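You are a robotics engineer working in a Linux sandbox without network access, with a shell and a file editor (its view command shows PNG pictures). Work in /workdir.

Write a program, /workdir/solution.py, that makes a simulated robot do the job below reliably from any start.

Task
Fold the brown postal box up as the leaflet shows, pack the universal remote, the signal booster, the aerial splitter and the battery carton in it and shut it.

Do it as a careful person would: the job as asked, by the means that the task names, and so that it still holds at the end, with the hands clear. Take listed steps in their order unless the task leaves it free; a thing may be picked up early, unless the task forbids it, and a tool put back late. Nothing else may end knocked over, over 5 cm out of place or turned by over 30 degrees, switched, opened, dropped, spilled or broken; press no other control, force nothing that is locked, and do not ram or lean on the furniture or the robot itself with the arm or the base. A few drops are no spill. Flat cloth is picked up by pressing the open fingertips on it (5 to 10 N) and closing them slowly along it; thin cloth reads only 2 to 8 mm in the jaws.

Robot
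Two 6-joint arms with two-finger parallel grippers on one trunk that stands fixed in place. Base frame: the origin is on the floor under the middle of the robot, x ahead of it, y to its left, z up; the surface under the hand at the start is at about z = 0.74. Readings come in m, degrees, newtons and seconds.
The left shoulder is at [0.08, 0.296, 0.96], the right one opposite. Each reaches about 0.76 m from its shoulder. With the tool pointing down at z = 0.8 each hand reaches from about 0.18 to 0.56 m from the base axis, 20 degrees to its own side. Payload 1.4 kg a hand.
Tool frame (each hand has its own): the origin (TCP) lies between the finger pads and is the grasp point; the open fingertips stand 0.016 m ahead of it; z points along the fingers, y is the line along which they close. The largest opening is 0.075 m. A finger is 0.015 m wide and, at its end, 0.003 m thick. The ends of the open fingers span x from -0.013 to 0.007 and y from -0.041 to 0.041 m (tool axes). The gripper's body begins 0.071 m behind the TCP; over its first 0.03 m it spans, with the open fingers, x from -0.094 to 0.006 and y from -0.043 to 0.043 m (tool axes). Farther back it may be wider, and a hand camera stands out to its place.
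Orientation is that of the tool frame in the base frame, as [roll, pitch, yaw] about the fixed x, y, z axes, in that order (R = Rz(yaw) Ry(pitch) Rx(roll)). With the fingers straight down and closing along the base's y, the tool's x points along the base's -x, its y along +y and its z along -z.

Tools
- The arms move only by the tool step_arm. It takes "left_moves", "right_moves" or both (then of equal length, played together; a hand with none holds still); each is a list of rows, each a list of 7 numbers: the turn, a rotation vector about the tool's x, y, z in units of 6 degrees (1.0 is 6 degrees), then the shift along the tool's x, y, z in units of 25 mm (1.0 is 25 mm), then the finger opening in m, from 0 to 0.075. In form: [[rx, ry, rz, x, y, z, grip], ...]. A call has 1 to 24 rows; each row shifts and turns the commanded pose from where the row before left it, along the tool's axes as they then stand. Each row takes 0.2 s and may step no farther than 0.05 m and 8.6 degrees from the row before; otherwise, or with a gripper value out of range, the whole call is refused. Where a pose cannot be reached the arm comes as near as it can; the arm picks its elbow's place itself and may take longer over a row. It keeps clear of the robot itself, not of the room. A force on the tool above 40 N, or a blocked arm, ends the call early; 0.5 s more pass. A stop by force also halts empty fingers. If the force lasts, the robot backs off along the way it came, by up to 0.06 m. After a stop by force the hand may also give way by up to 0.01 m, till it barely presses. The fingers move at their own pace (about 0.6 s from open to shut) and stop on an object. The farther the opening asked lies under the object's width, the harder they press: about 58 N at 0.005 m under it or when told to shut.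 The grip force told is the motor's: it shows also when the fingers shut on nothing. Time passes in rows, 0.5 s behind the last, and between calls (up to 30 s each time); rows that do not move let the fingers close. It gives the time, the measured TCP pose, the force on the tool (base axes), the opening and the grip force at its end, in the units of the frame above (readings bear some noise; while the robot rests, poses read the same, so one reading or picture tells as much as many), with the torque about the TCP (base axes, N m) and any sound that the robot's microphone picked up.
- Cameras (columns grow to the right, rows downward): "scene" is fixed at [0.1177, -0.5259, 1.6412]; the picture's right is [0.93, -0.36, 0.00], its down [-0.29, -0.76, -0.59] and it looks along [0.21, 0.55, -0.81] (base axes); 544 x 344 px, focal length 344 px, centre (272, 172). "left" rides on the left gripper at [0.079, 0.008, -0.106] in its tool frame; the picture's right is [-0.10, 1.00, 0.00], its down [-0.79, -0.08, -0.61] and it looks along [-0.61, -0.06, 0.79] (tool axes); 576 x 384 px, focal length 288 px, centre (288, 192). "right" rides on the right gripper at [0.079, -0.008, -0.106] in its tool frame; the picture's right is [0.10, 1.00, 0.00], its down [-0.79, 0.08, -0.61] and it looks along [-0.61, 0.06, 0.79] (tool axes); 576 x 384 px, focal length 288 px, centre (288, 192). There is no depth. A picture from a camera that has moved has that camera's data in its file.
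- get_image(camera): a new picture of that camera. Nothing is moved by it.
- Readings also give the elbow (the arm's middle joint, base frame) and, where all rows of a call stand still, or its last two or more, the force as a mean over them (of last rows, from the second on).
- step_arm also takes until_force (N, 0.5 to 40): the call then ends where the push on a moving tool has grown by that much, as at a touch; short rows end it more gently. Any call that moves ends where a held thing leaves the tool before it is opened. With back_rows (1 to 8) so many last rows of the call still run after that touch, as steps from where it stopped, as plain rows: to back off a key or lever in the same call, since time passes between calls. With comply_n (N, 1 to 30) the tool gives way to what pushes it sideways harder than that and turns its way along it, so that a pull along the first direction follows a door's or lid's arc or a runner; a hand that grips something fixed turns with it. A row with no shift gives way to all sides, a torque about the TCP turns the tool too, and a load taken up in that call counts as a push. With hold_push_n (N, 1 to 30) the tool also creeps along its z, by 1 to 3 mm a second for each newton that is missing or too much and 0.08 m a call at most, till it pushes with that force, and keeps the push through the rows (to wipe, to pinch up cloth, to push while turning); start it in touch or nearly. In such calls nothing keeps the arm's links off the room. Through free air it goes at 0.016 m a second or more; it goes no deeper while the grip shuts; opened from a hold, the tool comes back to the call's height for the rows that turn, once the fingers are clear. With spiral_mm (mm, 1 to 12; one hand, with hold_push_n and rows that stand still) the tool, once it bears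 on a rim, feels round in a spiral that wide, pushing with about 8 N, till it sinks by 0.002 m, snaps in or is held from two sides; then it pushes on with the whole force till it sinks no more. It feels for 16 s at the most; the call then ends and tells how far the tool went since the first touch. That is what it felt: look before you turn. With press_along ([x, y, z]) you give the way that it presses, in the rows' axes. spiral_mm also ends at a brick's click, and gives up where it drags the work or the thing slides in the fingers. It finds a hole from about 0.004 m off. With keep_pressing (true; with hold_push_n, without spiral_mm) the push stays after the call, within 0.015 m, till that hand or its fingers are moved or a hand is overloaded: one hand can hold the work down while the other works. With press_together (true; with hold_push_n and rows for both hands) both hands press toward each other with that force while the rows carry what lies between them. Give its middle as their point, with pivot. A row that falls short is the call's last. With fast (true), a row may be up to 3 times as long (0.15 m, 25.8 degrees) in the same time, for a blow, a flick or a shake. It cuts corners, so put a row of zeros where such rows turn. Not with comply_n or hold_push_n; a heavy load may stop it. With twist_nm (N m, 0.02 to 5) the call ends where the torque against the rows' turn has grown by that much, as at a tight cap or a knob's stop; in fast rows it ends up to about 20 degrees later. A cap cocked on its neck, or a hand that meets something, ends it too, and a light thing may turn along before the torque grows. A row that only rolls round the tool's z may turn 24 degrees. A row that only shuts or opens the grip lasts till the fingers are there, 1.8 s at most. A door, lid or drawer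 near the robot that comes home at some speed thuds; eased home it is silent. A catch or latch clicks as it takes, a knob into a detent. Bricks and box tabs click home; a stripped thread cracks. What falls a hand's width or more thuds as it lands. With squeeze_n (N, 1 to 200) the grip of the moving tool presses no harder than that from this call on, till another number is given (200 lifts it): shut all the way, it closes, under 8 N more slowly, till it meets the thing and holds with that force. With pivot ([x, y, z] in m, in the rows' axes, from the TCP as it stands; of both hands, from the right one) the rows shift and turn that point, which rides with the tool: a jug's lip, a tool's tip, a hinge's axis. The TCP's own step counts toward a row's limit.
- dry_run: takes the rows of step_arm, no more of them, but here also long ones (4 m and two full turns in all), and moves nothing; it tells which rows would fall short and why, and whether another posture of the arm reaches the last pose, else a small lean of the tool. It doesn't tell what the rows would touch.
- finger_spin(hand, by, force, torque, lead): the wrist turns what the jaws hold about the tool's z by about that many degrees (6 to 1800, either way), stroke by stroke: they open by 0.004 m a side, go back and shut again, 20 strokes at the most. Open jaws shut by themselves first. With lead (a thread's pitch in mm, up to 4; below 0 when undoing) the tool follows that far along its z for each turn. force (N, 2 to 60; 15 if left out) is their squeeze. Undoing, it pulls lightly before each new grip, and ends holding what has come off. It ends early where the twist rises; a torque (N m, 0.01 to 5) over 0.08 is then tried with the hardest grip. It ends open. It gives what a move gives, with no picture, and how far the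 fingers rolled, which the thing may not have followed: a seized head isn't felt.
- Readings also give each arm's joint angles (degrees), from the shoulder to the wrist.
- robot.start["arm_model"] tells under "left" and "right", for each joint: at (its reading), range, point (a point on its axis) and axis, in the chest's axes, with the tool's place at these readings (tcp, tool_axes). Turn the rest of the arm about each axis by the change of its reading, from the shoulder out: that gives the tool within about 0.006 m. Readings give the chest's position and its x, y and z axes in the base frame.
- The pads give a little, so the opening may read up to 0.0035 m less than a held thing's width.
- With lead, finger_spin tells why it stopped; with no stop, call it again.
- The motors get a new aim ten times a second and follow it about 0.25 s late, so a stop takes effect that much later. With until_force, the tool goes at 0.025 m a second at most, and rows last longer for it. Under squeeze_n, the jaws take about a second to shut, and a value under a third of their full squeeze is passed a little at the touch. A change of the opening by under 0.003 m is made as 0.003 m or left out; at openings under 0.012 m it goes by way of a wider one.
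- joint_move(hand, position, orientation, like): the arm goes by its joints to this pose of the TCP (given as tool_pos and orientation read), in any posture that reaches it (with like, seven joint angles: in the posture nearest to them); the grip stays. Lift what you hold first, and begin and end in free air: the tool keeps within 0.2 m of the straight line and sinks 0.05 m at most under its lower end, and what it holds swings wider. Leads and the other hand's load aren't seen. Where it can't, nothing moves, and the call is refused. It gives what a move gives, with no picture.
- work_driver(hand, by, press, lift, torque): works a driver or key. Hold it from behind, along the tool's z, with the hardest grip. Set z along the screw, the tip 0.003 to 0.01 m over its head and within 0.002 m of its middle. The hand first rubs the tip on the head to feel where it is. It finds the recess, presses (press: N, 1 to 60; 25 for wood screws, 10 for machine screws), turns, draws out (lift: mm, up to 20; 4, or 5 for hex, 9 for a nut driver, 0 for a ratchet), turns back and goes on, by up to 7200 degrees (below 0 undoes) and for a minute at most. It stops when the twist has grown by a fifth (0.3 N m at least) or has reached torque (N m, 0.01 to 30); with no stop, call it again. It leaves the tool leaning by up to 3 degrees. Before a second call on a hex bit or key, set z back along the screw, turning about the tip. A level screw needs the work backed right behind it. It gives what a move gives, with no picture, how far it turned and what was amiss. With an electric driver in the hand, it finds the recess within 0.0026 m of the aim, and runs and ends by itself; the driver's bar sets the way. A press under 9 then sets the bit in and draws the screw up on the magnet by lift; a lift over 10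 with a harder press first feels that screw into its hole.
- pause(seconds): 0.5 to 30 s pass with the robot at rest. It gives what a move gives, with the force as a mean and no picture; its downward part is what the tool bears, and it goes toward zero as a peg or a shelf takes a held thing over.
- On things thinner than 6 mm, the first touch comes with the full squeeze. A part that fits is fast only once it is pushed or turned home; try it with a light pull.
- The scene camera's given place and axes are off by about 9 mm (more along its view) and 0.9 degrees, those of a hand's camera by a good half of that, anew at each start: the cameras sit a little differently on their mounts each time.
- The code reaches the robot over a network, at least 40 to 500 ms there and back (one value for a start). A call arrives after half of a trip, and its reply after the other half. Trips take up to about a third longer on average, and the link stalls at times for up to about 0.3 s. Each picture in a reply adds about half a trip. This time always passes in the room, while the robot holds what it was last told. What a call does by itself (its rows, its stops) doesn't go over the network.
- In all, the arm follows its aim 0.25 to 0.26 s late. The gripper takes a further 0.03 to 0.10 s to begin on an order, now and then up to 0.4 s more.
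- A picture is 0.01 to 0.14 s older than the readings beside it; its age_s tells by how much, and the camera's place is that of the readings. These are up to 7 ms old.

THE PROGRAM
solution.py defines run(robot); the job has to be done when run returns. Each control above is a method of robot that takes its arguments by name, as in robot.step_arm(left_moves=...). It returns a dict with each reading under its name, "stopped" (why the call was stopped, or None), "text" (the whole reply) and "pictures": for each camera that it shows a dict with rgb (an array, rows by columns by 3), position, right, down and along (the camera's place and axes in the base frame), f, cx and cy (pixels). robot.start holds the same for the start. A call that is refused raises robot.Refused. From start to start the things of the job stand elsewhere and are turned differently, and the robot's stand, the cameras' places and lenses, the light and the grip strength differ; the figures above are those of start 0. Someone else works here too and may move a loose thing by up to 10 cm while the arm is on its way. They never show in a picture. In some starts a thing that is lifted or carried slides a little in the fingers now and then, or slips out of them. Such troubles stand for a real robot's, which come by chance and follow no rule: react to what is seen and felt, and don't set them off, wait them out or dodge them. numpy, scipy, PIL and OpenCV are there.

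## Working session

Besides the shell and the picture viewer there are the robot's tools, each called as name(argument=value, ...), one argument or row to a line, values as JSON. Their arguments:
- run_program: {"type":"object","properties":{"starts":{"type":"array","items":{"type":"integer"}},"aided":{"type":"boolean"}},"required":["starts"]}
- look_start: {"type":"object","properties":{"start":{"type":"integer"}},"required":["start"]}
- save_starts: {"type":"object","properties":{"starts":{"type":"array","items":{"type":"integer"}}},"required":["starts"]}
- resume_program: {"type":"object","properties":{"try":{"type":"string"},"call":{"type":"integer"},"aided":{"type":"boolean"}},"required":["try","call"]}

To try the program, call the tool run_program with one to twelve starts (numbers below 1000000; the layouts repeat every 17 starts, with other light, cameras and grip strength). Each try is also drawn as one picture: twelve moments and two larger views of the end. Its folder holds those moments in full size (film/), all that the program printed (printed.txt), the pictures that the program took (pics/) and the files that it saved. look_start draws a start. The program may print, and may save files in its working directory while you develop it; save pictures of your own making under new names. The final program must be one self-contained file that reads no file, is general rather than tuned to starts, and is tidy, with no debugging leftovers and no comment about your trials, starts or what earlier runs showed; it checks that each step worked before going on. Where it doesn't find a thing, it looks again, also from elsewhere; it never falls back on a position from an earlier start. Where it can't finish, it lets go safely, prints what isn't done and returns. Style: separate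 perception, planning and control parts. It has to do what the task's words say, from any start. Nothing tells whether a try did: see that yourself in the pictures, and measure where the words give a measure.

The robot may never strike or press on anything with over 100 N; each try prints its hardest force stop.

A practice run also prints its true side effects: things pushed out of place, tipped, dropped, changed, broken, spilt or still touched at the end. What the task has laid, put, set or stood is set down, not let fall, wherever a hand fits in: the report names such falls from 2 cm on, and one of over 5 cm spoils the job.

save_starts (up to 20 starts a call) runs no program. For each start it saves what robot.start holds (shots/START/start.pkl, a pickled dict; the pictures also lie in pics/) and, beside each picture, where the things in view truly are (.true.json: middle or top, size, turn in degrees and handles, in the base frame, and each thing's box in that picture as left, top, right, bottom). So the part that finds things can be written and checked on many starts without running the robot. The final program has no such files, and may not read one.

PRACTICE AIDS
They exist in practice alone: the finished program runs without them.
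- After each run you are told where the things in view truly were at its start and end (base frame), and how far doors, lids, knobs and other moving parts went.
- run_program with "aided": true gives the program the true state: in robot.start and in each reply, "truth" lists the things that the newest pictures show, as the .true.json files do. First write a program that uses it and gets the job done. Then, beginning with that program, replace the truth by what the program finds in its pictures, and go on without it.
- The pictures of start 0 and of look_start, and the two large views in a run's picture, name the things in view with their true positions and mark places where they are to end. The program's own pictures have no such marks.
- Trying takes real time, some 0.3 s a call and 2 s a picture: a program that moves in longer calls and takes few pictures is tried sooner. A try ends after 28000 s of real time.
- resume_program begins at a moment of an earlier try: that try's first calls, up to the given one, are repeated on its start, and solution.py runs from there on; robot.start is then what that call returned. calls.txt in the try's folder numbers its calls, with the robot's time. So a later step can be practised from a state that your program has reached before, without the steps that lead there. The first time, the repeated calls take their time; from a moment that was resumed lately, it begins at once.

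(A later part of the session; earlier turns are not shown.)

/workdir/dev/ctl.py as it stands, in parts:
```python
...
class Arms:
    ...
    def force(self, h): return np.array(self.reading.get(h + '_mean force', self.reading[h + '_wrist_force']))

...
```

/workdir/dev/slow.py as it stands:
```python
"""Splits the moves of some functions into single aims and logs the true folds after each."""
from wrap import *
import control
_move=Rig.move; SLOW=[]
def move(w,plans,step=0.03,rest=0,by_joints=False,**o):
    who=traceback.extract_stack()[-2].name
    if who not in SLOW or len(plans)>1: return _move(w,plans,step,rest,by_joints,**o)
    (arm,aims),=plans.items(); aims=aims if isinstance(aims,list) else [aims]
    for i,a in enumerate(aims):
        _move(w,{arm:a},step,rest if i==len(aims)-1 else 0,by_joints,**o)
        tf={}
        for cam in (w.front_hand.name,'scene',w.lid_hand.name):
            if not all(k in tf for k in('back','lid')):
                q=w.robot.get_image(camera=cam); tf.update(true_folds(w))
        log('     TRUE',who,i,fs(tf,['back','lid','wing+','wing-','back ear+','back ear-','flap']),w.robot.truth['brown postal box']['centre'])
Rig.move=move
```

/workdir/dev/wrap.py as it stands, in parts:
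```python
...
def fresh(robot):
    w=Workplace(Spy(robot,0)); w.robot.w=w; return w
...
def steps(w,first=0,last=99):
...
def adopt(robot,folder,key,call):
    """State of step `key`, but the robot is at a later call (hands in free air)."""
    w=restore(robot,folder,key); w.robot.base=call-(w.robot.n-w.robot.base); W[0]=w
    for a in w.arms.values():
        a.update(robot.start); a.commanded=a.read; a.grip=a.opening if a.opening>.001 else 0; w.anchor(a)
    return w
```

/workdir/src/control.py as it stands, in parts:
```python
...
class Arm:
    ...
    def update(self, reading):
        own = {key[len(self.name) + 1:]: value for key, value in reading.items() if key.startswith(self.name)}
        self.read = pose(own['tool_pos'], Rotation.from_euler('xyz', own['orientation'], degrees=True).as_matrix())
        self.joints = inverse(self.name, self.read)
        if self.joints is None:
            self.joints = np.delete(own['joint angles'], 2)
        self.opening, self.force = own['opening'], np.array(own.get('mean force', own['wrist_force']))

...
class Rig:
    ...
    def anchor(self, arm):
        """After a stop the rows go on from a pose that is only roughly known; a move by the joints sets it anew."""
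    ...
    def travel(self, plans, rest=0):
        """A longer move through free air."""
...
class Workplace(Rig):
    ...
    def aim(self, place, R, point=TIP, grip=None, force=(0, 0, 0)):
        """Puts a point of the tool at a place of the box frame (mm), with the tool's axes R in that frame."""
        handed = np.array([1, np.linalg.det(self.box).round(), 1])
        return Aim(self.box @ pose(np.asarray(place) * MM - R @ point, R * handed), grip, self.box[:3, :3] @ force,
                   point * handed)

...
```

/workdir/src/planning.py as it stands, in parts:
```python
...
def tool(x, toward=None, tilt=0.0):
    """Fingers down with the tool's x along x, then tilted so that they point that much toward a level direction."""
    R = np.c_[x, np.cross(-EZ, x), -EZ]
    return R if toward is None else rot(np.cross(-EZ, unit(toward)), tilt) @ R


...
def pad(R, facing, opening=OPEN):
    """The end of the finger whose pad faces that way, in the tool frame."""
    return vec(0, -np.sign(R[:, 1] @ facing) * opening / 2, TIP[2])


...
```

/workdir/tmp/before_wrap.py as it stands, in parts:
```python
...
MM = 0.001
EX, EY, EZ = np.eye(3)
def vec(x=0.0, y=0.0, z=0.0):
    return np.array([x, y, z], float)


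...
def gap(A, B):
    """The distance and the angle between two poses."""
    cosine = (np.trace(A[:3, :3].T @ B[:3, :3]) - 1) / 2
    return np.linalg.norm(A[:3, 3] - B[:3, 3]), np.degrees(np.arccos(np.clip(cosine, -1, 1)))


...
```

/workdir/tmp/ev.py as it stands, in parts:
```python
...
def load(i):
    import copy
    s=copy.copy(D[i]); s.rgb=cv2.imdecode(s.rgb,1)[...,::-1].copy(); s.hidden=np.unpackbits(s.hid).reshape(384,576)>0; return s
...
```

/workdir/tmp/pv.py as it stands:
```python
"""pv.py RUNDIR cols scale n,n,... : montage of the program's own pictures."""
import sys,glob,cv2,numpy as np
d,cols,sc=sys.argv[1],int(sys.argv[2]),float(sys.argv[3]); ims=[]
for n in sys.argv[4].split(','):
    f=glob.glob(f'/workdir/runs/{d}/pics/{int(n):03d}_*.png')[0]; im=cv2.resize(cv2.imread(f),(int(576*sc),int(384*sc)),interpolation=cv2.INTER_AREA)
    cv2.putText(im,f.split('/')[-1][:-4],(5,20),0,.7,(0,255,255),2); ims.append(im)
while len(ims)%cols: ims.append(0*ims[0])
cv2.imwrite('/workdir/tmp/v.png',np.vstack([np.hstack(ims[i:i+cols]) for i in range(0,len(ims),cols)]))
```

View /workdir/tmp/v.png

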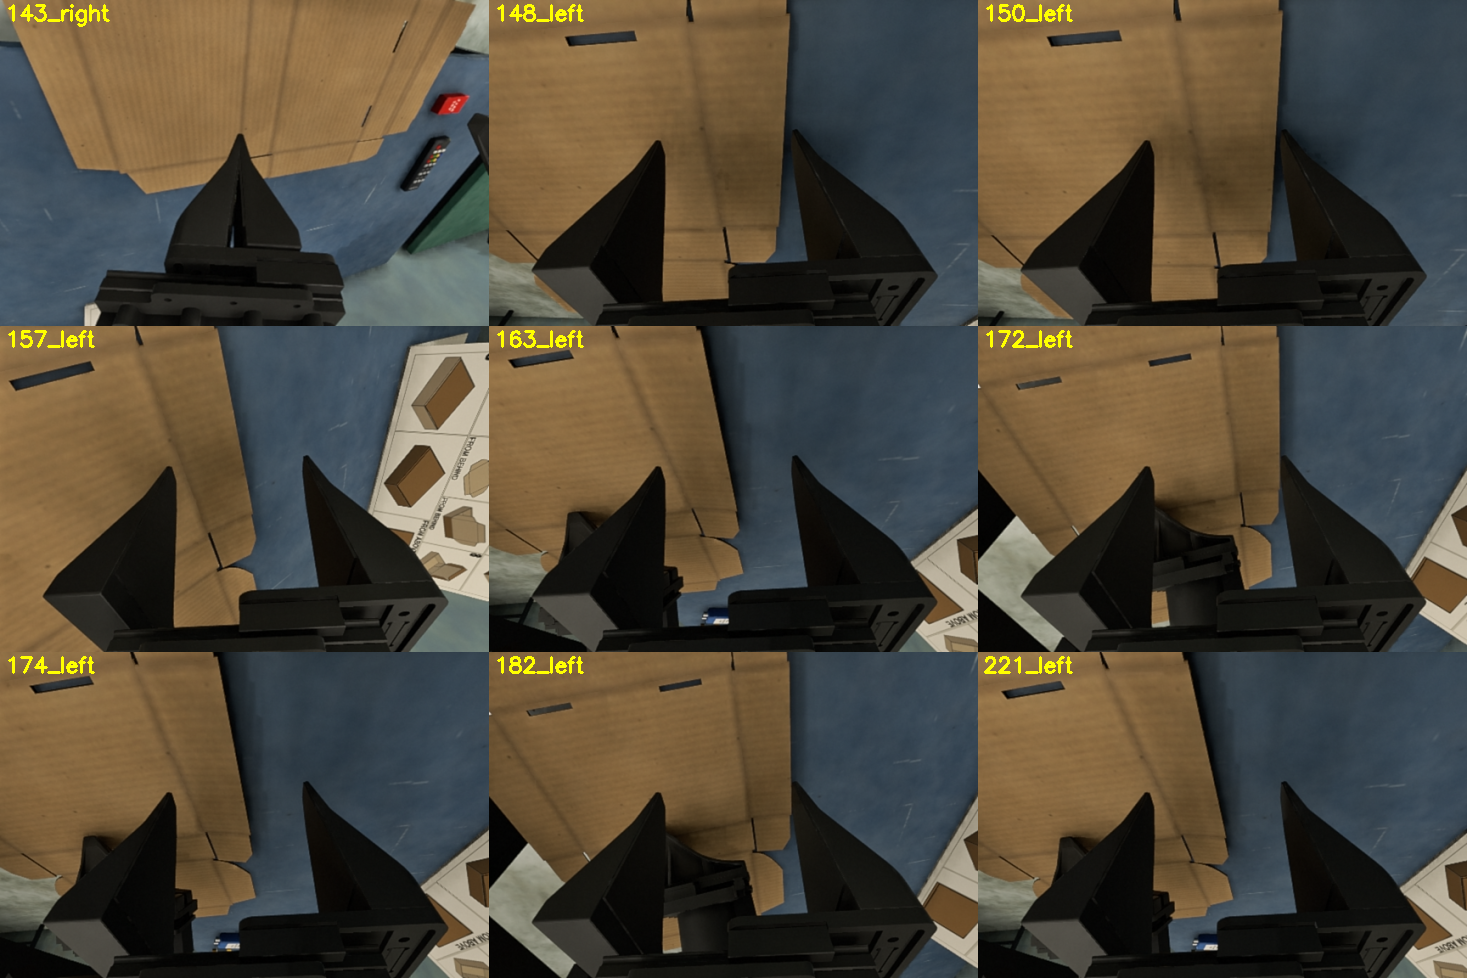

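```bash
cd /workdir && cat > solution.py <<'E'
import sys; sys.path.insert(0,'/workdir/dev')
from wrap import *
def run(robot):
    job.ATTEMPTS=3
    steps(fresh(robot),0,1)
E
cat tmp/lifts.py; cat tmp/lf.py; cat tmp/bends.py; cat dev/peek.py
```

```text
import re,glob,sys,numpy as np
rows=[]
for run in sys.argv[1:]:
  for f in sorted(glob.glob(f'/workdir/runs/{run}_start*/log.txt')):
    L=open(f,errors='ignore').read().split('\n'); step=1
    for i,l in enumerate(L):
        m=re.match(r'== .*? t\d+ (\d+)',l)
        if m: step=int(m[1])+1
        if 'LOOK' in l and i+5<len(L) and all('lift_edge' in L[i+j] for j in (1,2,3,4)) and 'LOOK' in L[i+5]:
            k={1:'side-',2:'side+',8:'inner',9:'wing+',10:'wing-',11:'flap'}.get(step,'x')
            P=[re.search(r'p\[(.*?)\] F\[(.*?)\] o(\S+)( G\d+)?',L[i+j]) for j in (1,2,3)]
            a=re.search(r'true.*?'+re.escape(k)+r'=(\d+).*\| off',L[i+5]); ang=int(a[1]) if a else 0
            if k=='inner':
                a=re.search(r'true.*?rim=(\d+).*\| off',L[i+5]); ang+=int(a[1]) if a else 0
            be=re.search(r'sup (\d+).*boxerr (\[.*?\])',l)
            rows.append((k,ang,f"{f.split('/')[-2][9:]}@{i}:a{ang} F{P[0][2].split()[2]}/{P[1][2].split()[2]}/{P[2][2].split()[2]} o{float(P[2][3]):.0f}{P[2][4] or ''}"))
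for k in sorted({r[0] for r in rows}):
    R=sorted((r for r in rows if r[0]==k),key=lambda r:r[1]); print(k,len(R),' | '.join(r[2] for r in R))
"""Lists the edge lifts of runs (split version: five calls between the looks)."""
import re,sys,glob
rows={}
for run in sys.argv[1:]:
  for f in sorted(glob.glob(f'/workdir/runs/{run}*/log.txt')):
    L=open(f,errors='ignore').read().split('\n'); step=1
    for i,l in enumerate(L):
        m=re.match(r'== .*? t\d+ (\d+)',l)
        if m: step=int(m[1])+1
        if 'LOOK' in l and i+6<len(L) and all('lift_edge' in L[i+j] for j in range(1,6)) and 'LOOK' in L[i+6]:
            P=[re.search(r'p\[(.*?)\] F\[(.*?)\] o(\S+)( G\d+)?',L[i+j]) for j in (2,3,4)]
            k={1:'side-',2:'side+',8:'inner',9:'wing+',10:'wing-',11:'flap'}.get(step,'x'); T=L[i+6].split('| off')[0]
            a=re.search(re.escape(k)+r'=(\d+)',T); ang=int(a[1]) if a else 0
            if k=='inner': a=re.search(r'rim=(\d+)',T); ang+=int(a[1]) if a else 0
            rows.setdefault(k,[]).append((ang,f"{f.split('/')[-2][9:]}:a{ang} F{'/'.join(p[2].split()[2][:-1] for p in P)} o{float(P[1][3]):.0f}>{float(P[2][3]):.0f}{P[2][4] or ''}"))
for k,R in rows.items(): print(k,len(R),' | '.join(r[1] for r in sorted(R)))
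import re,glob,collections,sys
by=collections.defaultdict(list)
for f in sorted(sum((glob.glob(f'/workdir/runs/{p}_*/log.txt') for p in sys.argv[1:]),[])):
    L=open(f,errors='ignore').read().split('\n'); step=1; seq=collections.defaultdict(list)
    for i,l in enumerate(L):
        m=re.match(r'== \[\d+\] t\d+ (\d+)',l)
        if m: step=int(m.group(1))+1
        k={1:'side-',2:'side+',9:'wing+',10:'wing-',11:'flap'}.get(step)
        if k and '/measure' in l and 'LOOK' in L[i+1]:
            a=re.search(r'true.*?'+re.escape(k)+r'=(\d+).*\| off',L[i+1]); seq[k].append(a[1] if a else '?')
    for k,v in seq.items(): by[k].append('>'.join(v)+('(%s)'%f.split('/')[-2] if len(v)>1 else ''))
for k,v in by.items(): print(k,len(v),' '.join(sorted(v)))
import numpy as np
def run(robot):
    s=robot.start
    for h in('left','right'): print(h,[s[h+'_'+k] for k in('tool_pos','orientation','wrist_force','opening','grasp_force')])
    T={}
    for c in('right','left','scene'): T.update({t['name'][17:]:t.get('now',t.get('centre')) for t in robot.get_image(camera=c)['truth'] if 'postal' in t['name']})
    print(T)
```

run_program(
  starts=[251],
  aided=true,
)

```text
start 251: the program ran to its end; ended at 251 s after 130 calls; force stops 0; side effects: none; picture: runs/133_start251/film.png
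truly, at the start (base frame, m): brown postal box middle [0.487, 0.007, 0.741], turned -171.0 degrees; universal remote middle [0.593, 0.29, 0.749], turned 134.0 degrees; brown postal box inside top [0.487, 0.005, 0.743], turned -171.0 degrees; signal booster middle [0.435, -0.37, 0.751], turned -108.0 degrees; aerial splitter middle [0.392, -0.464, 0.748], turned 79.0 degrees; battery carton middle [0.455, 0.29, 0.748], turned -10.0 degrees; brown postal box right front ear middle [0.346, 0.094, 0.741], turned to -0.0 degrees (shut 90.0, open 0.0); brown postal box right lid wing middle [0.404, -0.219, 0.741], turned to 0.0 degrees (shut 90.0, open 0.0); brown postal box right back ear middle [0.378, -0.117, 0.741], turned to 0.0 degrees (shut 90.0, open 0.0); brown postal box right side middle [0.362, -0.012, 0.741], turned to 0.0 degrees (shut 90.0, open 0.0); brown postal box front wall middle [0.471, 0.112, 0.741], turned to -0.0 degrees (shut 90.0, open 0.0); brown postal box wall top middle [0.467, 0.139, 0.741], turned to -0.0 degrees (shut 90.0, open 0.0); brown postal box inner wall middle [0.463, 0.166, 0.741], turned to -0.0 degrees (shut 90.0, open 0.0); brown postal box lid middle [0.518, -0.198, 0.741], turned to 0.0 degrees (shut 90.0, open 0.0); brown postal box back wall middle [0.503, -0.098, 0.741], turned to -0.0 degrees (shut 90.0, open 0.0); brown postal box lid flap middle [0.532, -0.294, 0.741], turned to 0.0 degrees (shut 90.0, open 0.0)
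truly, at the end (base frame, m): brown postal box middle [0.343, 0.095, 0.742], turned -176.0 degrees; universal remote middle [0.539, 0.389, 0.749], turned 91.0 degrees; brown postal box inside top [0.343, 0.094, 0.743], turned -176.0 degrees; battery carton middle [0.392, 0.344, 0.748], turned 0.0 degrees; brown postal box left side middle [0.446, 0.102, 0.766], turned to 86.6 degrees (shut 90.0, open 0.0); brown postal box back wall middle [0.35, -0.011, 0.742], turned to -0.0 degrees (shut 90.0, open 0.0); brown postal box left front ear middle [0.45, 0.208, 0.765], turned to -22.6 degrees (shut 90.0, open 0.0); brown postal box front wall middle [0.336, 0.202, 0.742], turned to 0.1 degrees (shut 90.0, open 0.0); brown postal box left back ear middle [0.462, -0.001, 0.765], turned to -20.4 degrees (shut 90.0, open 0.0); brown postal box right back ear middle [0.224, -0.018, 0.742], turned to 0.0 degrees (shut 90.0, open 0.0); brown postal box wall top middle [0.334, 0.229, 0.742], turned to -0.0 degrees (shut 90.0, open 0.0); brown postal box lid middle [0.357, -0.111, 0.741], turned to 0.0 degrees (shut 90.0, open 0.0); brown postal box right side middle [0.217, 0.087, 0.742], turned to 0.0 degrees (shut 90.0, open 0.0); brown postal box inner wall middle [0.332, 0.257, 0.742], turned to -0.0 degrees (shut 90.0, open 0.0); brown postal box right lid wing middle [0.241, -0.122, 0.742], turned to 0.1 degrees (shut 90.0, open 0.0); brown postal box left lid wing middle [0.472, -0.107, 0.742], turned to 0.1 degrees (shut 90.0, open 0.0)
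truly, parts that move: brown postal box right front ear turns from 90 (shut) to 0 (open) degrees: -0 at the start, -0 to -0 on the way, 0 at the end; brown postal box right lid wing turns from 90 (shut) to 0 (open) degrees: 0 at the start, 0 to 0.1 on the way, 0.1 at the end; brown postal box right back ear turns from 90 (shut) to 0 (open) degrees: 0 at the start, 0 to 0 on the way, 0 at the end; brown postal box right side turns from 90 (shut) to 0 (open) degrees: 0 at the start, 0 to 0 on the way, 0 at the end; brown postal box front wall turns from 90 (shut) to 0 (open) degrees: -0 at the start, -0 to 0.4 on the way, 0.1 at the end; brown postal box wall top turns from 90 (shut) to 0 (open) degrees: -0 at the start, -0 to -0 on the way, -0 at the end; brown postal box inner wall turns from 90 (shut) to 0 (open) degrees: -0 at the start, -0 to -0 on the way, -0 at the end; brown postal box lid turns from 90 (shut) to 0 (open) degrees: 0 at the start, -0.1 to 0 on the way, 0 at the end
OK 1 [] side-=87 fear-=-23 bear-=-20
```

```bash
cd /workdir && tmp/lg 133_start251 | sed -n '/lift_edge/,$p' ; grep -h "LOOK" runs/133_start251/log.txt | tail -5 | cut -c1-200; python tmp/lf.py 130_ 127_ | cut -c1-900 | grep side; cat > solution.py <<'E'
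import sys; sys.path.insert(0,'/workdir/dev')
from slow import *
def run(robot):
    s=robot.start
    for h in('left','right'): print(h,[s[h+'_'+k] for k in('tool_pos','orientation','wrist_force','opening','grasp_force')])
    T={}
    for c in('left','right','scene'): T.update({t['name'][17:]:(t.get('now'),t.get('centre'),t.get('yaw')) for t in robot.get_image(camera=c)['truth'] if t['name'] in('brown postal box','brown postal box left side')})
    print(T)
E
```

```text
 [94] t181 start/lift_edge 12 l p[470.2 122. 91.7] F[-6. 2. 1.] o75.0 
 [95] t183 start/lift_edge 4 l p[468.5 124.7 34.3] F[-0. -0. 2.] o75.0 
 [96] LOOK l sup 83 ag 0 shift [-0. 0.6 0.1] dbox [-0.7 0.8] boxerr [ 0.6 -0.6] 0.2 | true 
 [97] t185 start/lift_edge 3 l p[468.7 123.9 27.5] F[-5. 3. 1.] o75.0 
 [98] LOOK l sup 83 ag 0 shift [0. 0.8 0. ] dbox [0.3 1. ] boxerr [0.9 0.5] 0.2 | true 
 [99] t189 start/lift_edge 9 l p[471.2 123.3 17.5] F[-8. 1. 24.] o74.2 
 [100] t190 start/lift_edge 2 l p[471.3 123.4 16.7] F[-7. 0. 30.] o74.0 
 [101] t193 start/lift_edge 8 l p[465.6 123.5 17.6] F[ 4. -2. 26.] o63.5 G15 
 [102] t196 start/lift_edge 6 l p[452.5 125.2 19.8] F[ 1. 0. 22.] o43.5 
 [103] t198 start/lift_edge 8 l p[431.8 122.6 45.7] F[ 4. -2. -3.] o75.0 
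 [104] LOOK l sup 61 ag 0 shift [-0.1 0.4 -0.6] dbox [0.8 3.7] boxerr [1.6 4.2] 0.7 | true 
 [105] t201 start/lift_edge 5 l p[479.1 118.9 91.8] F[-4. 2. 1.] o75.0 
 [106] t203 start/lift_edge 4 l p[469.3 121.3 34.4] F[0. 0. 2.] o75.0 
 [107] LOOK l sup 76 ag 0 shift [-0. 0.2 -0.2] dbox [-0.5 -2. ] boxerr [1.2 2.2] 0.5 | true 
 [108] t205 start/lift_edge 3 l p[469.5 122.6 28.7] F[-3. 1. 2.] o75.0 
 [109] LOOK l sup 73 ag 0 shift [-0.1 0.5 -0.3] dbox [-0.3 -0.9] boxerr [0.8 1.3] 0.5 | true 
 [110] t209 start/lift_edge 9 l p[471.1 123.1 18.1] F[-9. -1. 25.] o74.0 
 [111] t210 start/lift_edge 2 l p[470.8 122.9 17.7] F[-6. -2. 29.] o74.0 
 [112] t213 start/lift_edge 8 l p[467.5 122.8 17.7] F[ 3. -2. 25.] o58.5 G11 
 [113] t216 start/lift_edge 6 l p[460.3 123.1 21.5] F[ 2. 0. 17.] o47.5 G6 
 [114] t218 start/lift_edge 8 l p[433. 122.7 47.8] F[ 2. -3. -2.] o75.0 
 [115] LOOK l sup 62 ag 0 shift [ 0.4 0.4 -0.3] dbox [9.1 2.6] boxerr [2.8 2.2] 0.4 | true 
 [116] t221 raise_side/ready 6 l p[474.1 133. 53.8] F[-4. 1. 1.] o75.0 
 [117] t223 raise_side/__enter__ 3 r p[331.6 28.9 88.6] F[-3. -3. 1.] o0.0 
 [118] t224 __enter__/press 3 r p[331.2 29.8 26.6] F[-0. 0. 2.] o0.0 
 [119] t227 __enter__/press 9 r p[330.7 28.4 13.3] F[-0. -1. 22.] o0.0 
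 [120] t229 raise_side/bend 4 l p[464.3 133.4 41.5] F[-0. 0. 1.] o75.0 
 [121] LOOK l sup 97 ag 0 shift [-0.3 0.5 0.3] dbox [-0.8 0.5] boxerr [2. 2.6] 0.3 | true 
 [122] t231 raise_side/bend 3 l p[464.4 132.7 24.5] F[-0. 0. 1.] o75.0 
 [123] t237 raise_side/bend 24 l p[370.8 135.4 38. ] F[ 7. 0. 20.] o75.0 
 [124] t240 raise_side/bend 10 l p[370.6 135.4 37.6] F[ 8. 0. 21.] o75.0 
 [125] t243 raise_side/bend 10 l p[402.3 129.8 77.3] F[-1. -0. -2.] o75.0 
 [126] t244 raise_side/bend 2 l p[413.6 130.2 113. ] F[-0. -0. -1.] o75.0 
 [127] t246 raise_side/measure 5 l p[400.4 136.9 115.7] F[ 4. -2. -1.] o75.0 
 [128] LOOK l sup 57 ag 0 shift [0.1 0.2 0.4] dbox [ 0.6 -1. ] boxerr [0.6 1.7] -0.1 | true fear-=-23 bear-=-20 
 [129] t249 __exit__/ease 6 r p[335.7 32.5 22. ] F[-0. -0. -2.] o0.0 
 [130] t251 raise_side/__exit__ 4 r p[341.1 13.3 110.4] F[ 3. 2. -1.] o0.0 
== [130] t251 1 raising the far side: box(355,89,-88) fear-=-23 bear-=-20
  [107] LOOK l sup 76 ag 0 shift [-0.   0.2 -0.2] dbox [-0.5 -2. ] boxerr [1.2 2.2] 0.5 | true side-=12 | off {}
  [109] LOOK l sup 73 ag 0 shift [-0.1  0.5 -0.3] dbox [-0.3 -0.9] boxerr [0.8 1.3] 0.5 | true side-=12 | off {}
  [115] LOOK l sup 62 ag 0 shift [ 0.4  0.4 -0.3] dbox [9.1 2.6] boxerr [2.8 2.2] 0.4 | true side-=18 | off {}
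  [121] LOOK l sup 97 ag 0 shift [-0.3  0.5  0.3] dbox [-0.8  0.5] boxerr [2.  2.6] 0.3 | true side-=18 | off {}
  [128] LOOK l sup 57 ag 0 shift [0.1 0.2 0.4] dbox [ 0.6 -1. ] boxerr [0.6 1.7] -0.1 | true side-=87 fear-=-23 bear-=-20 | off {}
side- 20 231:a0 F30/26/24 o44>2 | 236:a0 F32/27/20 o40>0 | 211:a11 F31/29/24 o67>40 | 204:a12 F29/26/25 o65>60 G7 | 224:a12 F30/28/27 o65>62 G11 | 231:a12 F30/26/22 o64>59 G7 | 234:a12 F29/27/26 o64>61 G9 | 210:a13 F30/25/21 o64>60 G10 | 210:a13 F30/27/23 o64>60 G10 | 223:a13 F29/28/24 o66>63 G10 | 224:a13 F30/28/26 o66>62 G10 | 230:a13 F30/27/24 o65>52 | 235:a13 F29/28/26 o67>63 G11 | 236:a13 F31/28/20 o64>50 | 223:a14 F30/30/26 o67>63 G10 | 231:a14 F30/28/27 o68>63 G8 | 233:a14 F30/28/28 o70>64 G9 | 235:a14 F29/26/28 o67>64 G12 | 76:a14 F29/26/26 o68>65 G8 | 76:a14 F29/27/25 o68>64 G10
side+ 18 204:a12 F29/27/22 o64>48 | 210:a12 F28/27/25 o63>60 G10 | 210:a12 F29/24/26 o63>60 G11 | 223:a12 F26/27/30 o69>66 G10 | 224:a12 F29/25/12 o65>17 | 231:a12 F28/27/27 o66>59 G7 | 233:a12 F29/26/20 o64>47 | 236:a12 F30/25/20 o61>48 | 76:a12 F27/26/29 o68>64 G11 | 224:a13 F30/25/21 o65>62 G9 | 230:a13 F28/28/30 o71>67 G11 | 231:a13 F28/27/30 o69>65 G10 | 234:a13 F27/26/29 o69>66 G9 | 235:a13 F27/27/31 o70>67 G14 | 235:a13 F28/26/28 o70>66 G13 | 76:a13 F28/28/30 o68>64 G13 | 211:a14 F26/27/30 o72>68 G10 | 223:a16 F28/28/30 o69>65 G12
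```

resume_program(
  try="132_start251",
  call=136,
  aided=true,
)

```text
start 251: the program ran to its end; ended at 260 s after 3 calls; force stops 0; side effects: wj box is still touched; picture: runs/134_start251/film.png
truly, at the start (base frame, m): brown postal box middle [0.487, 0.007, 0.741], turned -171.0 degrees; universal remote middle [0.593, 0.29, 0.749], turned 134.0 degrees; brown postal box inside top [0.487, 0.005, 0.743], turned -171.0 degrees; signal booster middle [0.435, -0.37, 0.751], turned -108.0 degrees; aerial splitter middle [0.392, -0.464, 0.748], turned 79.0 degrees; battery carton middle [0.455, 0.29, 0.748], turned -10.0 degrees; brown postal box right front ear middle [0.346, 0.094, 0.741], turned to -0.0 degrees (shut 90.0, open 0.0); brown postal box right lid wing middle [0.404, -0.219, 0.741], turned to 0.0 degrees (shut 90.0, open 0.0); brown postal box right back ear middle [0.378, -0.117, 0.741], turned to 0.0 degrees (shut 90.0, open 0.0); brown postal box right side middle [0.362, -0.012, 0.741], turned to 0.0 degrees (shut 90.0, open 0.0); brown postal box front wall middle [0.471, 0.112, 0.741], turned to -0.0 degrees (shut 90.0, open 0.0); brown postal box wall top middle [0.467, 0.139, 0.741], turned to -0.0 degrees (shut 90.0, open 0.0); brown postal box inner wall middle [0.463, 0.166, 0.741], turned to -0.0 degrees (shut 90.0, open 0.0); brown postal box lid middle [0.518, -0.198, 0.741], turned to 0.0 degrees (shut 90.0, open 0.0); brown postal box back wall middle [0.503, -0.098, 0.741], turned to -0.0 degrees (shut 90.0, open 0.0); brown postal box lid flap middle [0.532, -0.294, 0.741], turned to 0.0 degrees (shut 90.0, open 0.0)
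truly, at the end (base frame, m): brown postal box middle [0.351, 0.095, 0.741], turned -178.0 degrees; universal remote middle [0.534, 0.389, 0.749], turned 92.0 degrees; brown postal box inside top [0.352, 0.094, 0.743], turned -178.0 degrees; signal booster middle [0.435, -0.37, 0.751], turned -108.0 degrees; battery carton middle [0.391, 0.343, 0.748], turned 0.0 degrees; brown postal box back wall middle [0.355, -0.011, 0.741], turned to 0.0 degrees (shut 90.0, open 0.0); brown postal box left side middle [0.477, 0.099, 0.747], turned to 12.4 degrees (shut 90.0, open 0.0); brown postal box left front ear middle [0.473, 0.207, 0.747], turned to 0.0 degrees (shut 90.0, open 0.0); brown postal box right back ear middle [0.229, -0.014, 0.742], turned to 0.0 degrees (shut 90.0, open 0.0); brown postal box right side middle [0.225, 0.091, 0.742], turned to 0.0 degrees (shut 90.0, open 0.0); brown postal box lid middle [0.358, -0.112, 0.742], turned to -0.0 degrees (shut 90.0, open 0.0); brown postal box left back ear middle [0.48, -0.006, 0.747], turned to 0.0 degrees (shut 90.0, open 0.0); brown postal box right lid wing middle [0.242, -0.119, 0.742], turned to 0.1 degrees (shut 90.0, open 0.0); brown postal box front wall middle [0.348, 0.202, 0.742], turned to 0.1 degrees (shut 90.0, open 0.0); brown postal box left lid wing middle [0.474, -0.111, 0.742], turned to 0.1 degrees (shut 90.0, open 0.0); brown postal box wall top middle [0.347, 0.229, 0.742], turned to -0.0 degrees (shut 90.0, open 0.0)
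truly, parts that move: brown postal box right front ear turns from 90 (shut) to 0 (open) degrees: -0 at the start, -0 to -0 on the way, 0 at the end; brown postal box right lid wing turns from 90 (shut) to 0 (open) degrees: 0 at the start, 0 to 0.1 on the way, 0.1 at the end; brown postal box right back ear turns from 90 (shut) to 0 (open) degrees: 0 at the start, 0 to 0 on the way, 0 at the end; brown postal box right side turns from 90 (shut) to 0 (open) degrees: 0 at the start, 0 to 0 on the way, 0 at the end; brown postal box front wall turns from 90 (shut) to 0 (open) degrees: -0 at the start, -0 to 0.1 on the way, 0.1 at the end; brown postal box wall top turns from 90 (shut) to 0 (open) degrees: -0 at the start, -0 to -0 on the way, -0 at the end; brown postal box inner wall turns from 90 (shut) to 0 (open) degrees: -0 at the start, -0 to -0 on the way, -0 at the end; brown postal box lid turns from 90 (shut) to 0 (open) degrees: 0 at the start, 0 to 0 on the way, -0 at the end
left [[0.504, 0.1284, 0.7972], [-177.9, 9.8, 88.1], [0.0, -0.9, 2.1], 0.075, 0.0]
right [[0.3393, 0.0266, 0.7529], [149.4, -1.0, -176.8], [-0.1, -2.0, 25.8], 0.0, 39.5]
{'': (None, [0.351, 0.095, 0.741], -178.0), 'left side': (12.4, [0.477, 0.099, 0.747], None)}
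```

```bash
cd /workdir && cat > solution.py <<'E'
def run(robot):
    s=robot.start
    print(s['stopped']); print(s['text'][:900])
E
python - <<'E'
import json,glob,numpy as np,sys
sys.path.insert(0,'src')
from job import *
np.set_printoptions(precision=1,suppress=True)
for d,ns in(('132_start251',(148,150,157,163,172,174,210,221)),):
    for n in ns:
        f=glob.glob(f'runs/{d}/pics/{n:03d}_*.json')
        if f:
            j=json.load(open(f[0])); print(n,{k:np.round(v,3).tolist() for k,v in j.items() if k in('position','along')})
for f in sorted(glob.glob('runs/133_start251/pics/*_left.json'))[-7:]:
    j=json.load(open(f)); print(f[-13:],{k:np.round(v,3).tolist() for k,v in j.items() if k in('position','along')})
E
```

```text
148 {'position': [0.49, 0.195, 0.884], 'along': [-0.138, -0.574, -0.807]}
150 {'position': [0.49, 0.193, 0.877], 'along': [-0.142, -0.572, -0.808]}
157 {'position': [0.412, 0.186, 0.913], 'along': [0.368, -0.546, -0.752]}
163 {'position': [0.52, 0.221, 0.896], 'along': [-0.113, -0.73, -0.674]}
172 {'position': [0.428, 0.2, 0.991], 'along': [-0.007, -0.529, -0.849]}
174 {'position': [0.517, 0.222, 0.901], 'along': [-0.11, -0.728, -0.676]}
210 {'position': [0.187, 0.135, 1.057], 'along': [0.665, -0.131, -0.736]}
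221 {'position': [0.522, 0.224, 0.898], 'along': [-0.118, -0.728, -0.675]}
122_left.json {'position': [0.488, 0.198, 0.876], 'along': [-0.143, -0.573, -0.807]}
129_left.json {'position': [0.395, 0.195, 0.891], 'along': [0.275, -0.563, -0.78]}
132_left.json {'position': [0.487, 0.194, 0.884], 'along': [-0.129, -0.564, -0.815]}
134_left.json {'position': [0.488, 0.195, 0.878], 'along': [-0.134, -0.566, -0.814]}
141_left.json {'position': [0.395, 0.194, 0.893], 'along': [0.28, -0.56, -0.78]}
148_left.json {'position': [0.487, 0.233, 0.865], 'along': [-0.167, -0.768, -0.618]}
156_left.json {'position': [0.414, 0.21, 0.966], 'along': [-0.103, -0.568, -0.817]}
```

resume_program(
  try="132_start251",
  call=128,
)

```text
start 251: the program ran to its end; ended at 245 s after 0 calls; force stops 0; side effects: none; picture: runs/135_start251/film.png
truly, at the start (base frame, m): brown postal box middle [0.487, 0.007, 0.741], turned -171.0 degrees; universal remote middle [0.593, 0.29, 0.749], turned 134.0 degrees; brown postal box inside top [0.487, 0.005, 0.743], turned -171.0 degrees; signal booster middle [0.435, -0.37, 0.751], turned -108.0 degrees; aerial splitter middle [0.392, -0.464, 0.748], turned 79.0 degrees; battery carton middle [0.455, 0.29, 0.748], turned -10.0 degrees; brown postal box right front ear middle [0.346, 0.094, 0.741], turned to -0.0 degrees (shut 90.0, open 0.0); brown postal box right lid wing middle [0.404, -0.219, 0.741], turned to 0.0 degrees (shut 90.0, open 0.0); brown postal box right back ear middle [0.378, -0.117, 0.741], turned to 0.0 degrees (shut 90.0, open 0.0); brown postal box right side middle [0.362, -0.012, 0.741], turned to 0.0 degrees (shut 90.0, open 0.0); brown postal box front wall middle [0.471, 0.112, 0.741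], turned to -0.0 degrees (shut 90.0, open 0.0); brown postal box wall top middle [0.467, 0.139, 0.741], turned to -0.0 degrees (shut 90.0, open 0.0); brown postal box inner wall middle [0.463, 0.166, 0.741], turned to -0.0 degrees (shut 90.0, open 0.0); brown postal box lid middle [0.518, -0.198, 0.741], turned to 0.0 degrees (shut 90.0, open 0.0); brown postal box back wall middle [0.503, -0.098, 0.741], turned to -0.0 degrees (shut 90.0, open 0.0); brown postal box lid flap middle [0.532, -0.294, 0.741], turned to 0.0 degrees (shut 90.0, open 0.0)
truly, at the end (base frame, m): brown postal box middle [0.351, 0.095, 0.742], turned -178.0 degrees; universal remote middle [0.534, 0.389, 0.749], turned 92.0 degrees; brown postal box inside top [0.352, 0.094, 0.743], turned -178.0 degrees; battery carton middle [0.391, 0.343, 0.748], turned 0.0 degrees; brown postal box left side middle [0.477, 0.099, 0.747], turned to 12.4 degrees (shut 90.0, open 0.0); brown postal box left front ear middle [0.473, 0.207, 0.747], turned to 0.0 degrees (shut 90.0, open 0.0); brown postal box lid middle [0.358, -0.112, 0.742], turned to -0.0 degrees (shut 90.0, open 0.0); brown postal box back wall middle [0.355, -0.011, 0.742], turned to 0.0 degrees (shut 90.0, open 0.0); brown postal box left back ear middle [0.48, -0.006, 0.747], turned to 0.0 degrees (shut 90.0, open 0.0); brown postal box front wall middle [0.348, 0.201, 0.742], turned to 0.1 degrees (shut 90.0, open 0.0); brown postal box right lid wing middle [0.242, -0.119, 0.742], turned to 0.1 degrees (shut 90.0, open 0.0); brown postal box right back ear middle [0.229, -0.014, 0.742], turned to 0.0 degrees (shut 90.0, open 0.0); brown postal box wall top middle [0.347, 0.229, 0.742], turned to -0.0 degrees (shut 90.0, open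 0.0); brown postal box left lid wing middle [0.474, -0.111, 0.742], turned to 0.1 degrees (shut 90.0, open 0.0); brown postal box lid flap middle [0.361, -0.208, 0.742], turned to 0.3 degrees (shut 90.0, open 0.0); brown postal box inner wall middle [0.346, 0.257, 0.742], turned to -0.0 degrees (shut 90.0, open 0.0)
truly, parts that move: brown postal box right front ear turns from 90 (shut) to 0 (open) degrees: -0 at the start, -0 to -0 on the way, 0 at the end; brown postal box right lid wing turns from 90 (shut) to 0 (open) degrees: 0 at the start, 0 to 0.1 on the way, 0.1 at the end; brown postal box right back ear turns from 90 (shut) to 0 (open) degrees: 0 at the start, 0 to 0 on the way, 0 at the end; brown postal box right side turns from 90 (shut) to 0 (open) degrees: 0 at the start, 0 to 0 on the way, 0 at the end; brown postal box front wall turns from 90 (shut) to 0 (open) degrees: -0 at the start, -0 to 0.1 on the way, 0.1 at the end; brown postal box wall top turns from 90 (shut) to 0 (open) degrees: -0 at the start, -0 to -0 on the way, -0 at the end; brown postal box inner wall turns from 90 (shut) to 0 (open) degrees: -0 at the start, -0 to -0 on the way, -0 at the end; brown postal box lid turns from 90 (shut) to 0 (open) degrees: 0 at the start, 0 to 0 on the way, -0 at the end
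None
time: 244.3
left_tool_pos: [0.4616, 0.116, 0.8105]
left_orientation: [146.3, -6.3, 87.7]
left_wrist_force: [3.6, -3.1, -1.4]
left_mean force: [2.22, -2.13, -1.83]
left_torque: [0.05, 0.09, -0.05]
left_opening: 0.075
left_grasp_force: 0.0
left_joint angles: [37.9, 34.4, 0.0, 111.1, 8.9, 113.4, -61.7]
left_elbow: [0.1929, 0.1961, 1.178]
right_tool_pos: [0.3384, -0.0629, 0.862]
right_orientation: [150.0, -0.1, -178.0]
right_wrist_force: [0.9, 0.3, 1.4]
right_mean force: [0.34, 0.4, -0.04]
right_torque: [0.02, -0.02, 0.0]
right_opening: 0.0
right_grasp_force: 39.7
right_joint angles: [25.5, 23.4, 0.0, 109.9, 33.8, 62.6, 26.7]
right_elbow: [0.1731, -0.246, 1.202]
left joints allow a turn about the tool's z of: [50.0, -190.0]
chest position: [0.0, 0.0001, 0.96]
chest axes: [[1.0, 0.0, 0.0], [0.0, 1.0, 0.0], [0.0, 0.0, 1.0]]
```

resume_program(
  try="132_start251",
  call=127,
)

```text
start 251: the program ran to its end; ended at 242 s after 0 calls; force stops 0; side effects: wj box is still touched; picture: runs/136_start251/film.png
truly, at the start (base frame, m): brown postal box middle [0.487, 0.007, 0.741], turned -171.0 degrees; universal remote middle [0.593, 0.29, 0.749], turned 134.0 degrees; brown postal box inside top [0.487, 0.005, 0.743], turned -171.0 degrees; signal booster middle [0.435, -0.37, 0.751], turned -108.0 degrees; aerial splitter middle [0.392, -0.464, 0.748], turned 79.0 degrees; battery carton middle [0.455, 0.29, 0.748], turned -10.0 degrees; brown postal box right front ear middle [0.346, 0.094, 0.741], turned to -0.0 degrees (shut 90.0, open 0.0); brown postal box right lid wing middle [0.404, -0.219, 0.741], turned to 0.0 degrees (shut 90.0, open 0.0); brown postal box right back ear middle [0.378, -0.117, 0.741], turned to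 0.0 degrees (shut 90.0, open 0.0); brown postal box right side middle [0.362, -0.012, 0.741], turned to 0.0 degrees (shut 90.0, open 0.0); brown postal box front wall middle [0.471, 0.112, 0.741], turned to -0.0 degrees (shut 90.0, open 0.0); brown postal box wall top middle [0.467, 0.139, 0.741], turned to -0.0 degrees (shut 90.0, open 0.0); brown postal box inner wall middle [0.463, 0.166, 0.741], turned to -0.0 degrees (shut 90.0, open 0.0); brown postal box lid middle [0.518, -0.198, 0.741], turned to 0.0 degrees (shut 90.0, open 0.0); brown postal box back wall middle [0.503, -0.098, 0.741], turned to -0.0 degrees (shut 90.0, open 0.0); brown postal box lid flap middle [0.532, -0.294, 0.741], turned to 0.0 degrees (shut 90.0, open 0.0)
truly, at the end (base frame, m): brown postal box middle [0.353, 0.096, 0.741], turned -178.0 degrees; universal remote middle [0.534, 0.389, 0.749], turned 92.0 degrees; brown postal box inside top [0.353, 0.094, 0.743], turned -178.0 degrees; battery carton middle [0.391, 0.343, 0.748], turned 0.0 degrees; brown postal box left side middle [0.475, 0.099, 0.756], turned to 34.7 degrees (shut 90.0, open 0.0); brown postal box left front ear middle [0.471, 0.207, 0.755], turned to 0.0 degrees (shut 90.0, open 0.0); brown postal box left back ear middle [0.478, -0.006, 0.755], turned to 0.0 degrees (shut 90.0, open 0.0); brown postal box lid middle [0.359, -0.112, 0.742], turned to -0.0 degrees (shut 90.0, open 0.0); brown postal box back wall middle [0.356, -0.011, 0.742], turned to 0.0 degrees (shut 90.0, open 0.0); brown postal box front wall middle [0.35, 0.202, 0.742], turned to 0.1 degrees (shut 90.0, open 0.0); brown postal box right lid wing middle [0.244, -0.118, 0.742], turned to 0.1 degrees (shut 90.0, open 0.0); brown postal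 box wall top middle [0.349, 0.23, 0.742], turned to -0.0 degrees (shut 90.0, open 0.0); brown postal box right back ear middle [0.23, -0.014, 0.742], turned to 0.0 degrees (shut 90.0, open 0.0); brown postal box inner wall middle [0.348, 0.257, 0.742], turned to -0.0 degrees (shut 90.0, open 0.0); brown postal box left lid wing middle [0.475, -0.111, 0.742], turned to 0.1 degrees (shut 90.0, open 0.0); brown postal box lid flap middle [0.362, -0.208, 0.742], turned to 0.3 degrees (shut 90.0, open 0.0)
truly, parts that move: brown postal box right front ear turns from 90 (shut) to 0 (open) degrees: -0 at the start, -0 to -0 on the way, 0 at the end; brown postal box right lid wing turns from 90 (shut) to 0 (open) degrees: 0 at the start, 0 to 0.1 on the way, 0.1 at the end; brown postal box right back ear turns from 90 (shut) to 0 (open) degrees: 0 at the start, 0 to 0 on the way, 0 at the end; brown postal box right side turns from 90 (shut) to 0 (open) degrees: 0 at the start, 0 to 0 on the way, 0 at the end; brown postal box front wall turns from 90 (shut) to 0 (open) degrees: -0 at the start, -0 to 0.1 on the way, 0.1 at the end; brown postal box wall top turns from 90 (shut) to 0 (open) degrees: -0 at the start, -0 to -0 on the way, -0 at the end; brown postal box inner wall turns from 90 (shut) to 0 (open) degrees: -0 at the start, -0 to -0 on the way, -0 at the end; brown postal box lid turns from 90 (shut) to 0 (open) degrees: 0 at the start, 0 to 0 on the way, -0 at the end
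None
time: 241.3
left_tool_pos: [0.4575, 0.1223, 0.7626]
left_orientation: [159.2, -3.8, 90.3]
left_wrist_force: [3.5, 0.1, 23.1]
left_torque: [-0.14, 0.47, -0.23]
left_opening: 0.0587
left_grasp_force: 7.4
left_joint angles: [34.4, 43.3, 0.0, 101.5, 19.8, 104.6, -58.0]
left_elbow: [0.2261, 0.186, 1.152]
right_tool_pos: [0.3384, -0.063, 0.8619]
right_orientation: [149.9, -0.2, -178.1]
right_wrist_force: [-0.7, -0.5, 1.3]
right_torque: [-0.04, 0.01, 0.07]
right_opening: 0.0
right_grasp_force: 40.5
right_joint angles: [25.5, 23.4, 0.0, 109.9, 33.8, 62.6, 26.7]
right_elbow: [0.1732, -0.2461, 1.2021]
left joints allow a turn about the tool's z of: [60.0, -180.0]
chest position: [-0.0002, 0.0, 0.96]
chest axes: [[1.0, 0.0, 0.0003], [0.0, 1.0, 0.0001], [-0.0003, -0.0001, 1.0]]
```

```bash
cd /workdir; cat > solution.py <<'E'
def run(robot):
    def show(tag,r):
        print(tag,r['time'],r['left_tool_pos'],r['left_orientation'],r['left_wrist_force'],r['left_opening'],r['left_grasp_force'],r['stopped'],[l for l in r['text'].split('\n') if not l.startswith(('left_','right_','chest','time'))])
    show('start',robot.start)
    show('still',robot.step_arm(left_moves=[[0]*7]*2))
    show('open',robot.step_arm(left_moves=[[0]*6+[.075]]*3,squeeze_n=200))
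    show('still',robot.step_arm(left_moves=[[0]*6+[.075]]*2))
    for k in range(4): show('up',robot.step_arm(left_moves=[[0,0,0,0,0,-.5,.075]]))
E
```

```text
(no output)
```

resume_program(
  try="132_start251",
  call=127,
)

```text
start 251: the program ran to its end; ended at 254 s after 7 calls; force stops 0; side effects: none; picture: runs/137_start251/film.png
truly, at the start (base frame, m): brown postal box middle [0.487, 0.007, 0.741], turned -171.0 degrees; universal remote middle [0.593, 0.29, 0.749], turned 134.0 degrees; brown postal box inside top [0.487, 0.005, 0.743], turned -171.0 degrees; signal booster middle [0.435, -0.37, 0.751], turned -108.0 degrees; aerial splitter middle [0.392, -0.464, 0.748], turned 79.0 degrees; battery carton middle [0.455, 0.29, 0.748], turned -10.0 degrees; brown postal box right front ear middle [0.346, 0.094, 0.741], turned to -0.0 degrees (shut 90.0, open 0.0); brown postal box right lid wing middle [0.404, -0.219, 0.741], turned to 0.0 degrees (shut 90.0, open 0.0); brown postal box right back ear middle [0.378, -0.117, 0.741], turned to 0.0 degrees (shut 90.0, open 0.0); brown postal box right side middle [0.362, -0.012, 0.741], turned to 0.0 degrees (shut 90.0, open 0.0); brown postal box front wall middle [0.471, 0.112, 0.741], turned to -0.0 degrees (shut 90.0, open 0.0); brown postal box wall top middle [0.467, 0.139, 0.741], turned to -0.0 degrees (shut 90.0, open 0.0); brown postal box inner wall middle [0.463, 0.166, 0.741], turned to -0.0 degrees (shut 90.0, open 0.0); brown postal box lid middle [0.518, -0.198, 0.741], turned to 0.0 degrees (shut 90.0, open 0.0); brown postal box back wall middle [0.503, -0.098, 0.741], turned to -0.0 degrees (shut 90.0, open 0.0); brown postal box lid flap middle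 [0.532, -0.294, 0.741], turned to 0.0 degrees (shut 90.0, open 0.0)
truly, at the end (base frame, m): brown postal box middle [0.349, 0.095, 0.742], turned -178.0 degrees; universal remote middle [0.534, 0.389, 0.749], turned 92.0 degrees; brown postal box inside top [0.349, 0.093, 0.743], turned -178.0 degrees; battery carton middle [0.391, 0.343, 0.748], turned 0.0 degrees; brown postal box left side middle [0.474, 0.099, 0.747], turned to 12.4 degrees (shut 90.0, open 0.0); brown postal box left front ear middle [0.47, 0.207, 0.747], turned to 0.0 degrees (shut 90.0, open 0.0); brown postal box lid middle [0.357, -0.112, 0.741], turned to 0.0 degrees (shut 90.0, open 0.0); brown postal box back wall middle [0.353, -0.012, 0.742], turned to -0.0 degrees (shut 90.0, open 0.0); brown postal box left back ear middle [0.478, -0.006, 0.747], turned to 0.0 degrees (shut 90.0, open 0.0); brown postal box front wall middle [0.345, 0.201, 0.742], turned to 0.1 degrees (shut 90.0, open 0.0); brown postal box wall top middle [0.344, 0.229, 0.742], turned to -0.0 degrees (shut 90.0, open 0.0); brown postal box right lid wing middle [0.241, -0.12, 0.742], turned to 0.1 degrees (shut 90.0, open 0.0); brown postal box right back ear middle [0.227, -0.016, 0.742], turned to 0.0 degrees (shut 90.0, open 0.0); brown postal box inner wall middle [0.343, 0.256, 0.742], turned to -0.0 degrees (shut 90.0, open 0.0); brown postal box left lid wing middle [0.473, -0.111, 0.742], turned to 0.1 degrees (shut 90.0, open 0.0); brown postal box lid flap middle [0.36, -0.209, 0.742], turned to 0.3 degrees (shut 90.0, open 0.0)
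truly, parts that move: brown postal box right front ear turns from 90 (shut) to 0 (open) degrees: -0 at the start, -0 to -0 on the way, -0 at the end; brown postal box right lid wing turns from 90 (shut) to 0 (open) degrees: 0 at the start, 0 to 0.1 on the way, 0.1 at the end; brown postal box right back ear turns from 90 (shut) to 0 (open) degrees: 0 at the start, 0 to 0 on the way, 0 at the end; brown postal box right side turns from 90 (shut) to 0 (open) degrees: 0 at the start, 0 to 0 on the way, 0 at the end; brown postal box front wall turns from 90 (shut) to 0 (open) degrees: -0 at the start, -0 to 0.1 on the way, 0.1 at the end; brown postal box wall top turns from 90 (shut) to 0 (open) degrees: -0 at the start, -0 to -0 on the way, -0 at the end; brown postal box inner wall turns from 90 (shut) to 0 (open) degrees: -0 at the start, -0 to -0 on the way, -0 at the end; brown postal box lid turns from 90 (shut) to 0 (open) degrees: 0 at the start, 0 to 0 on the way, 0 at the end
start 241.3 [0.4575, 0.1223, 0.7626] [159.2, -3.8, 90.3] [3.5, 0.1, 23.1] 0.0587 7.4 None ["left joints allow a turn about the tool's z of: [60.0, -180.0]"]
still 246.1 [0.4607, 0.1217, 0.764] [158.0, -3.6, 91.0] [-3.2, 1.5, 1.3] 0.0 40.2 None ["left joints allow a turn about the tool's z of: [60.0, -180.0]"]
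open 248.0 [0.4712, 0.1204, 0.7712] [155.0, -3.9, 90.9] [3.2, 0.5, 5.7] 0.0745 0.1 None ["left joints allow a turn about the tool's z of: [60.0, -180.0]"]
still 249.3 [0.4712, 0.1204, 0.7712] [155.0, -3.9, 90.8] [2.8, 0.2, 5.9] 0.0745 0.1 None ["left joints allow a turn about the tool's z of: [60.0, -180.0]"]
up 250.4 [0.4586, 0.1206, 0.7731] [157.4, -4.0, 90.4] [3.9, -1.9, -2.1] 0.075 0.1 None ["left joints allow a turn about the tool's z of: [60.0, -180.0]"]
up 251.5 [0.4533, 0.1192, 0.785] [157.7, -3.8, 90.3] [3.2, -1.8, -2.4] 0.075 0.1 None ["left joints allow a turn about the tool's z of: [60.0, -180.0]"]
up 252.6 [0.4482, 0.1187, 0.7961] [157.8, -3.7, 90.3] [2.8, -1.9, -1.9] 0.075 0.0 None ["left joints allow a turn about the tool's z of: [60.0, -180.0]"]
up 253.7 [0.4436, 0.1173, 0.8078] [157.8, -3.5, 90.2] [3.7, -1.0, -0.9] 0.075 0.0 None ["left joints allow a turn about the tool's z of: [60.0, -180.0]"]
```

```bash
cd /workdir; cat > solution.py <<'E'
import sys; sys.path.insert(0,'/workdir/dev')
from wrap import *
def run(robot):
    w=adopt(robot,'133_start251',2,128); arm=w.front_hand
    for tilt,x in ((26,-75),(45,-75)):
        R=tool(-EY,-EX,tilt)
        def at(z,f): return w.aim(vec(x,-20,z),R,pad(R,-EX,.07),.07,vec(z=-f))
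        w.travel({arm:at(40,0)},rest=2); w.anchor(arm); w.move({arm:at(3,0)},step=.01)
        for f in (10,16,20,23,25,27,29,31,33,35,37):
            try: w.move({arm:at(3,f)},step=.004)
            except Trouble as t: print(t); break
            d,a=gap(arm.commanded,arm.read); print(tilt,f,'gap %.1f mm %.1f deg'%(d/MM,a),arm.force)
            if arm.force[2]<f/2: break
        w.move({arm:at(40,0)},step=.01,rest=2); d,a=gap(arm.commanded,arm.read); print('free gap %.1f mm %.1f deg'%(d/MM,a))
E
```

```text
(no output)
```

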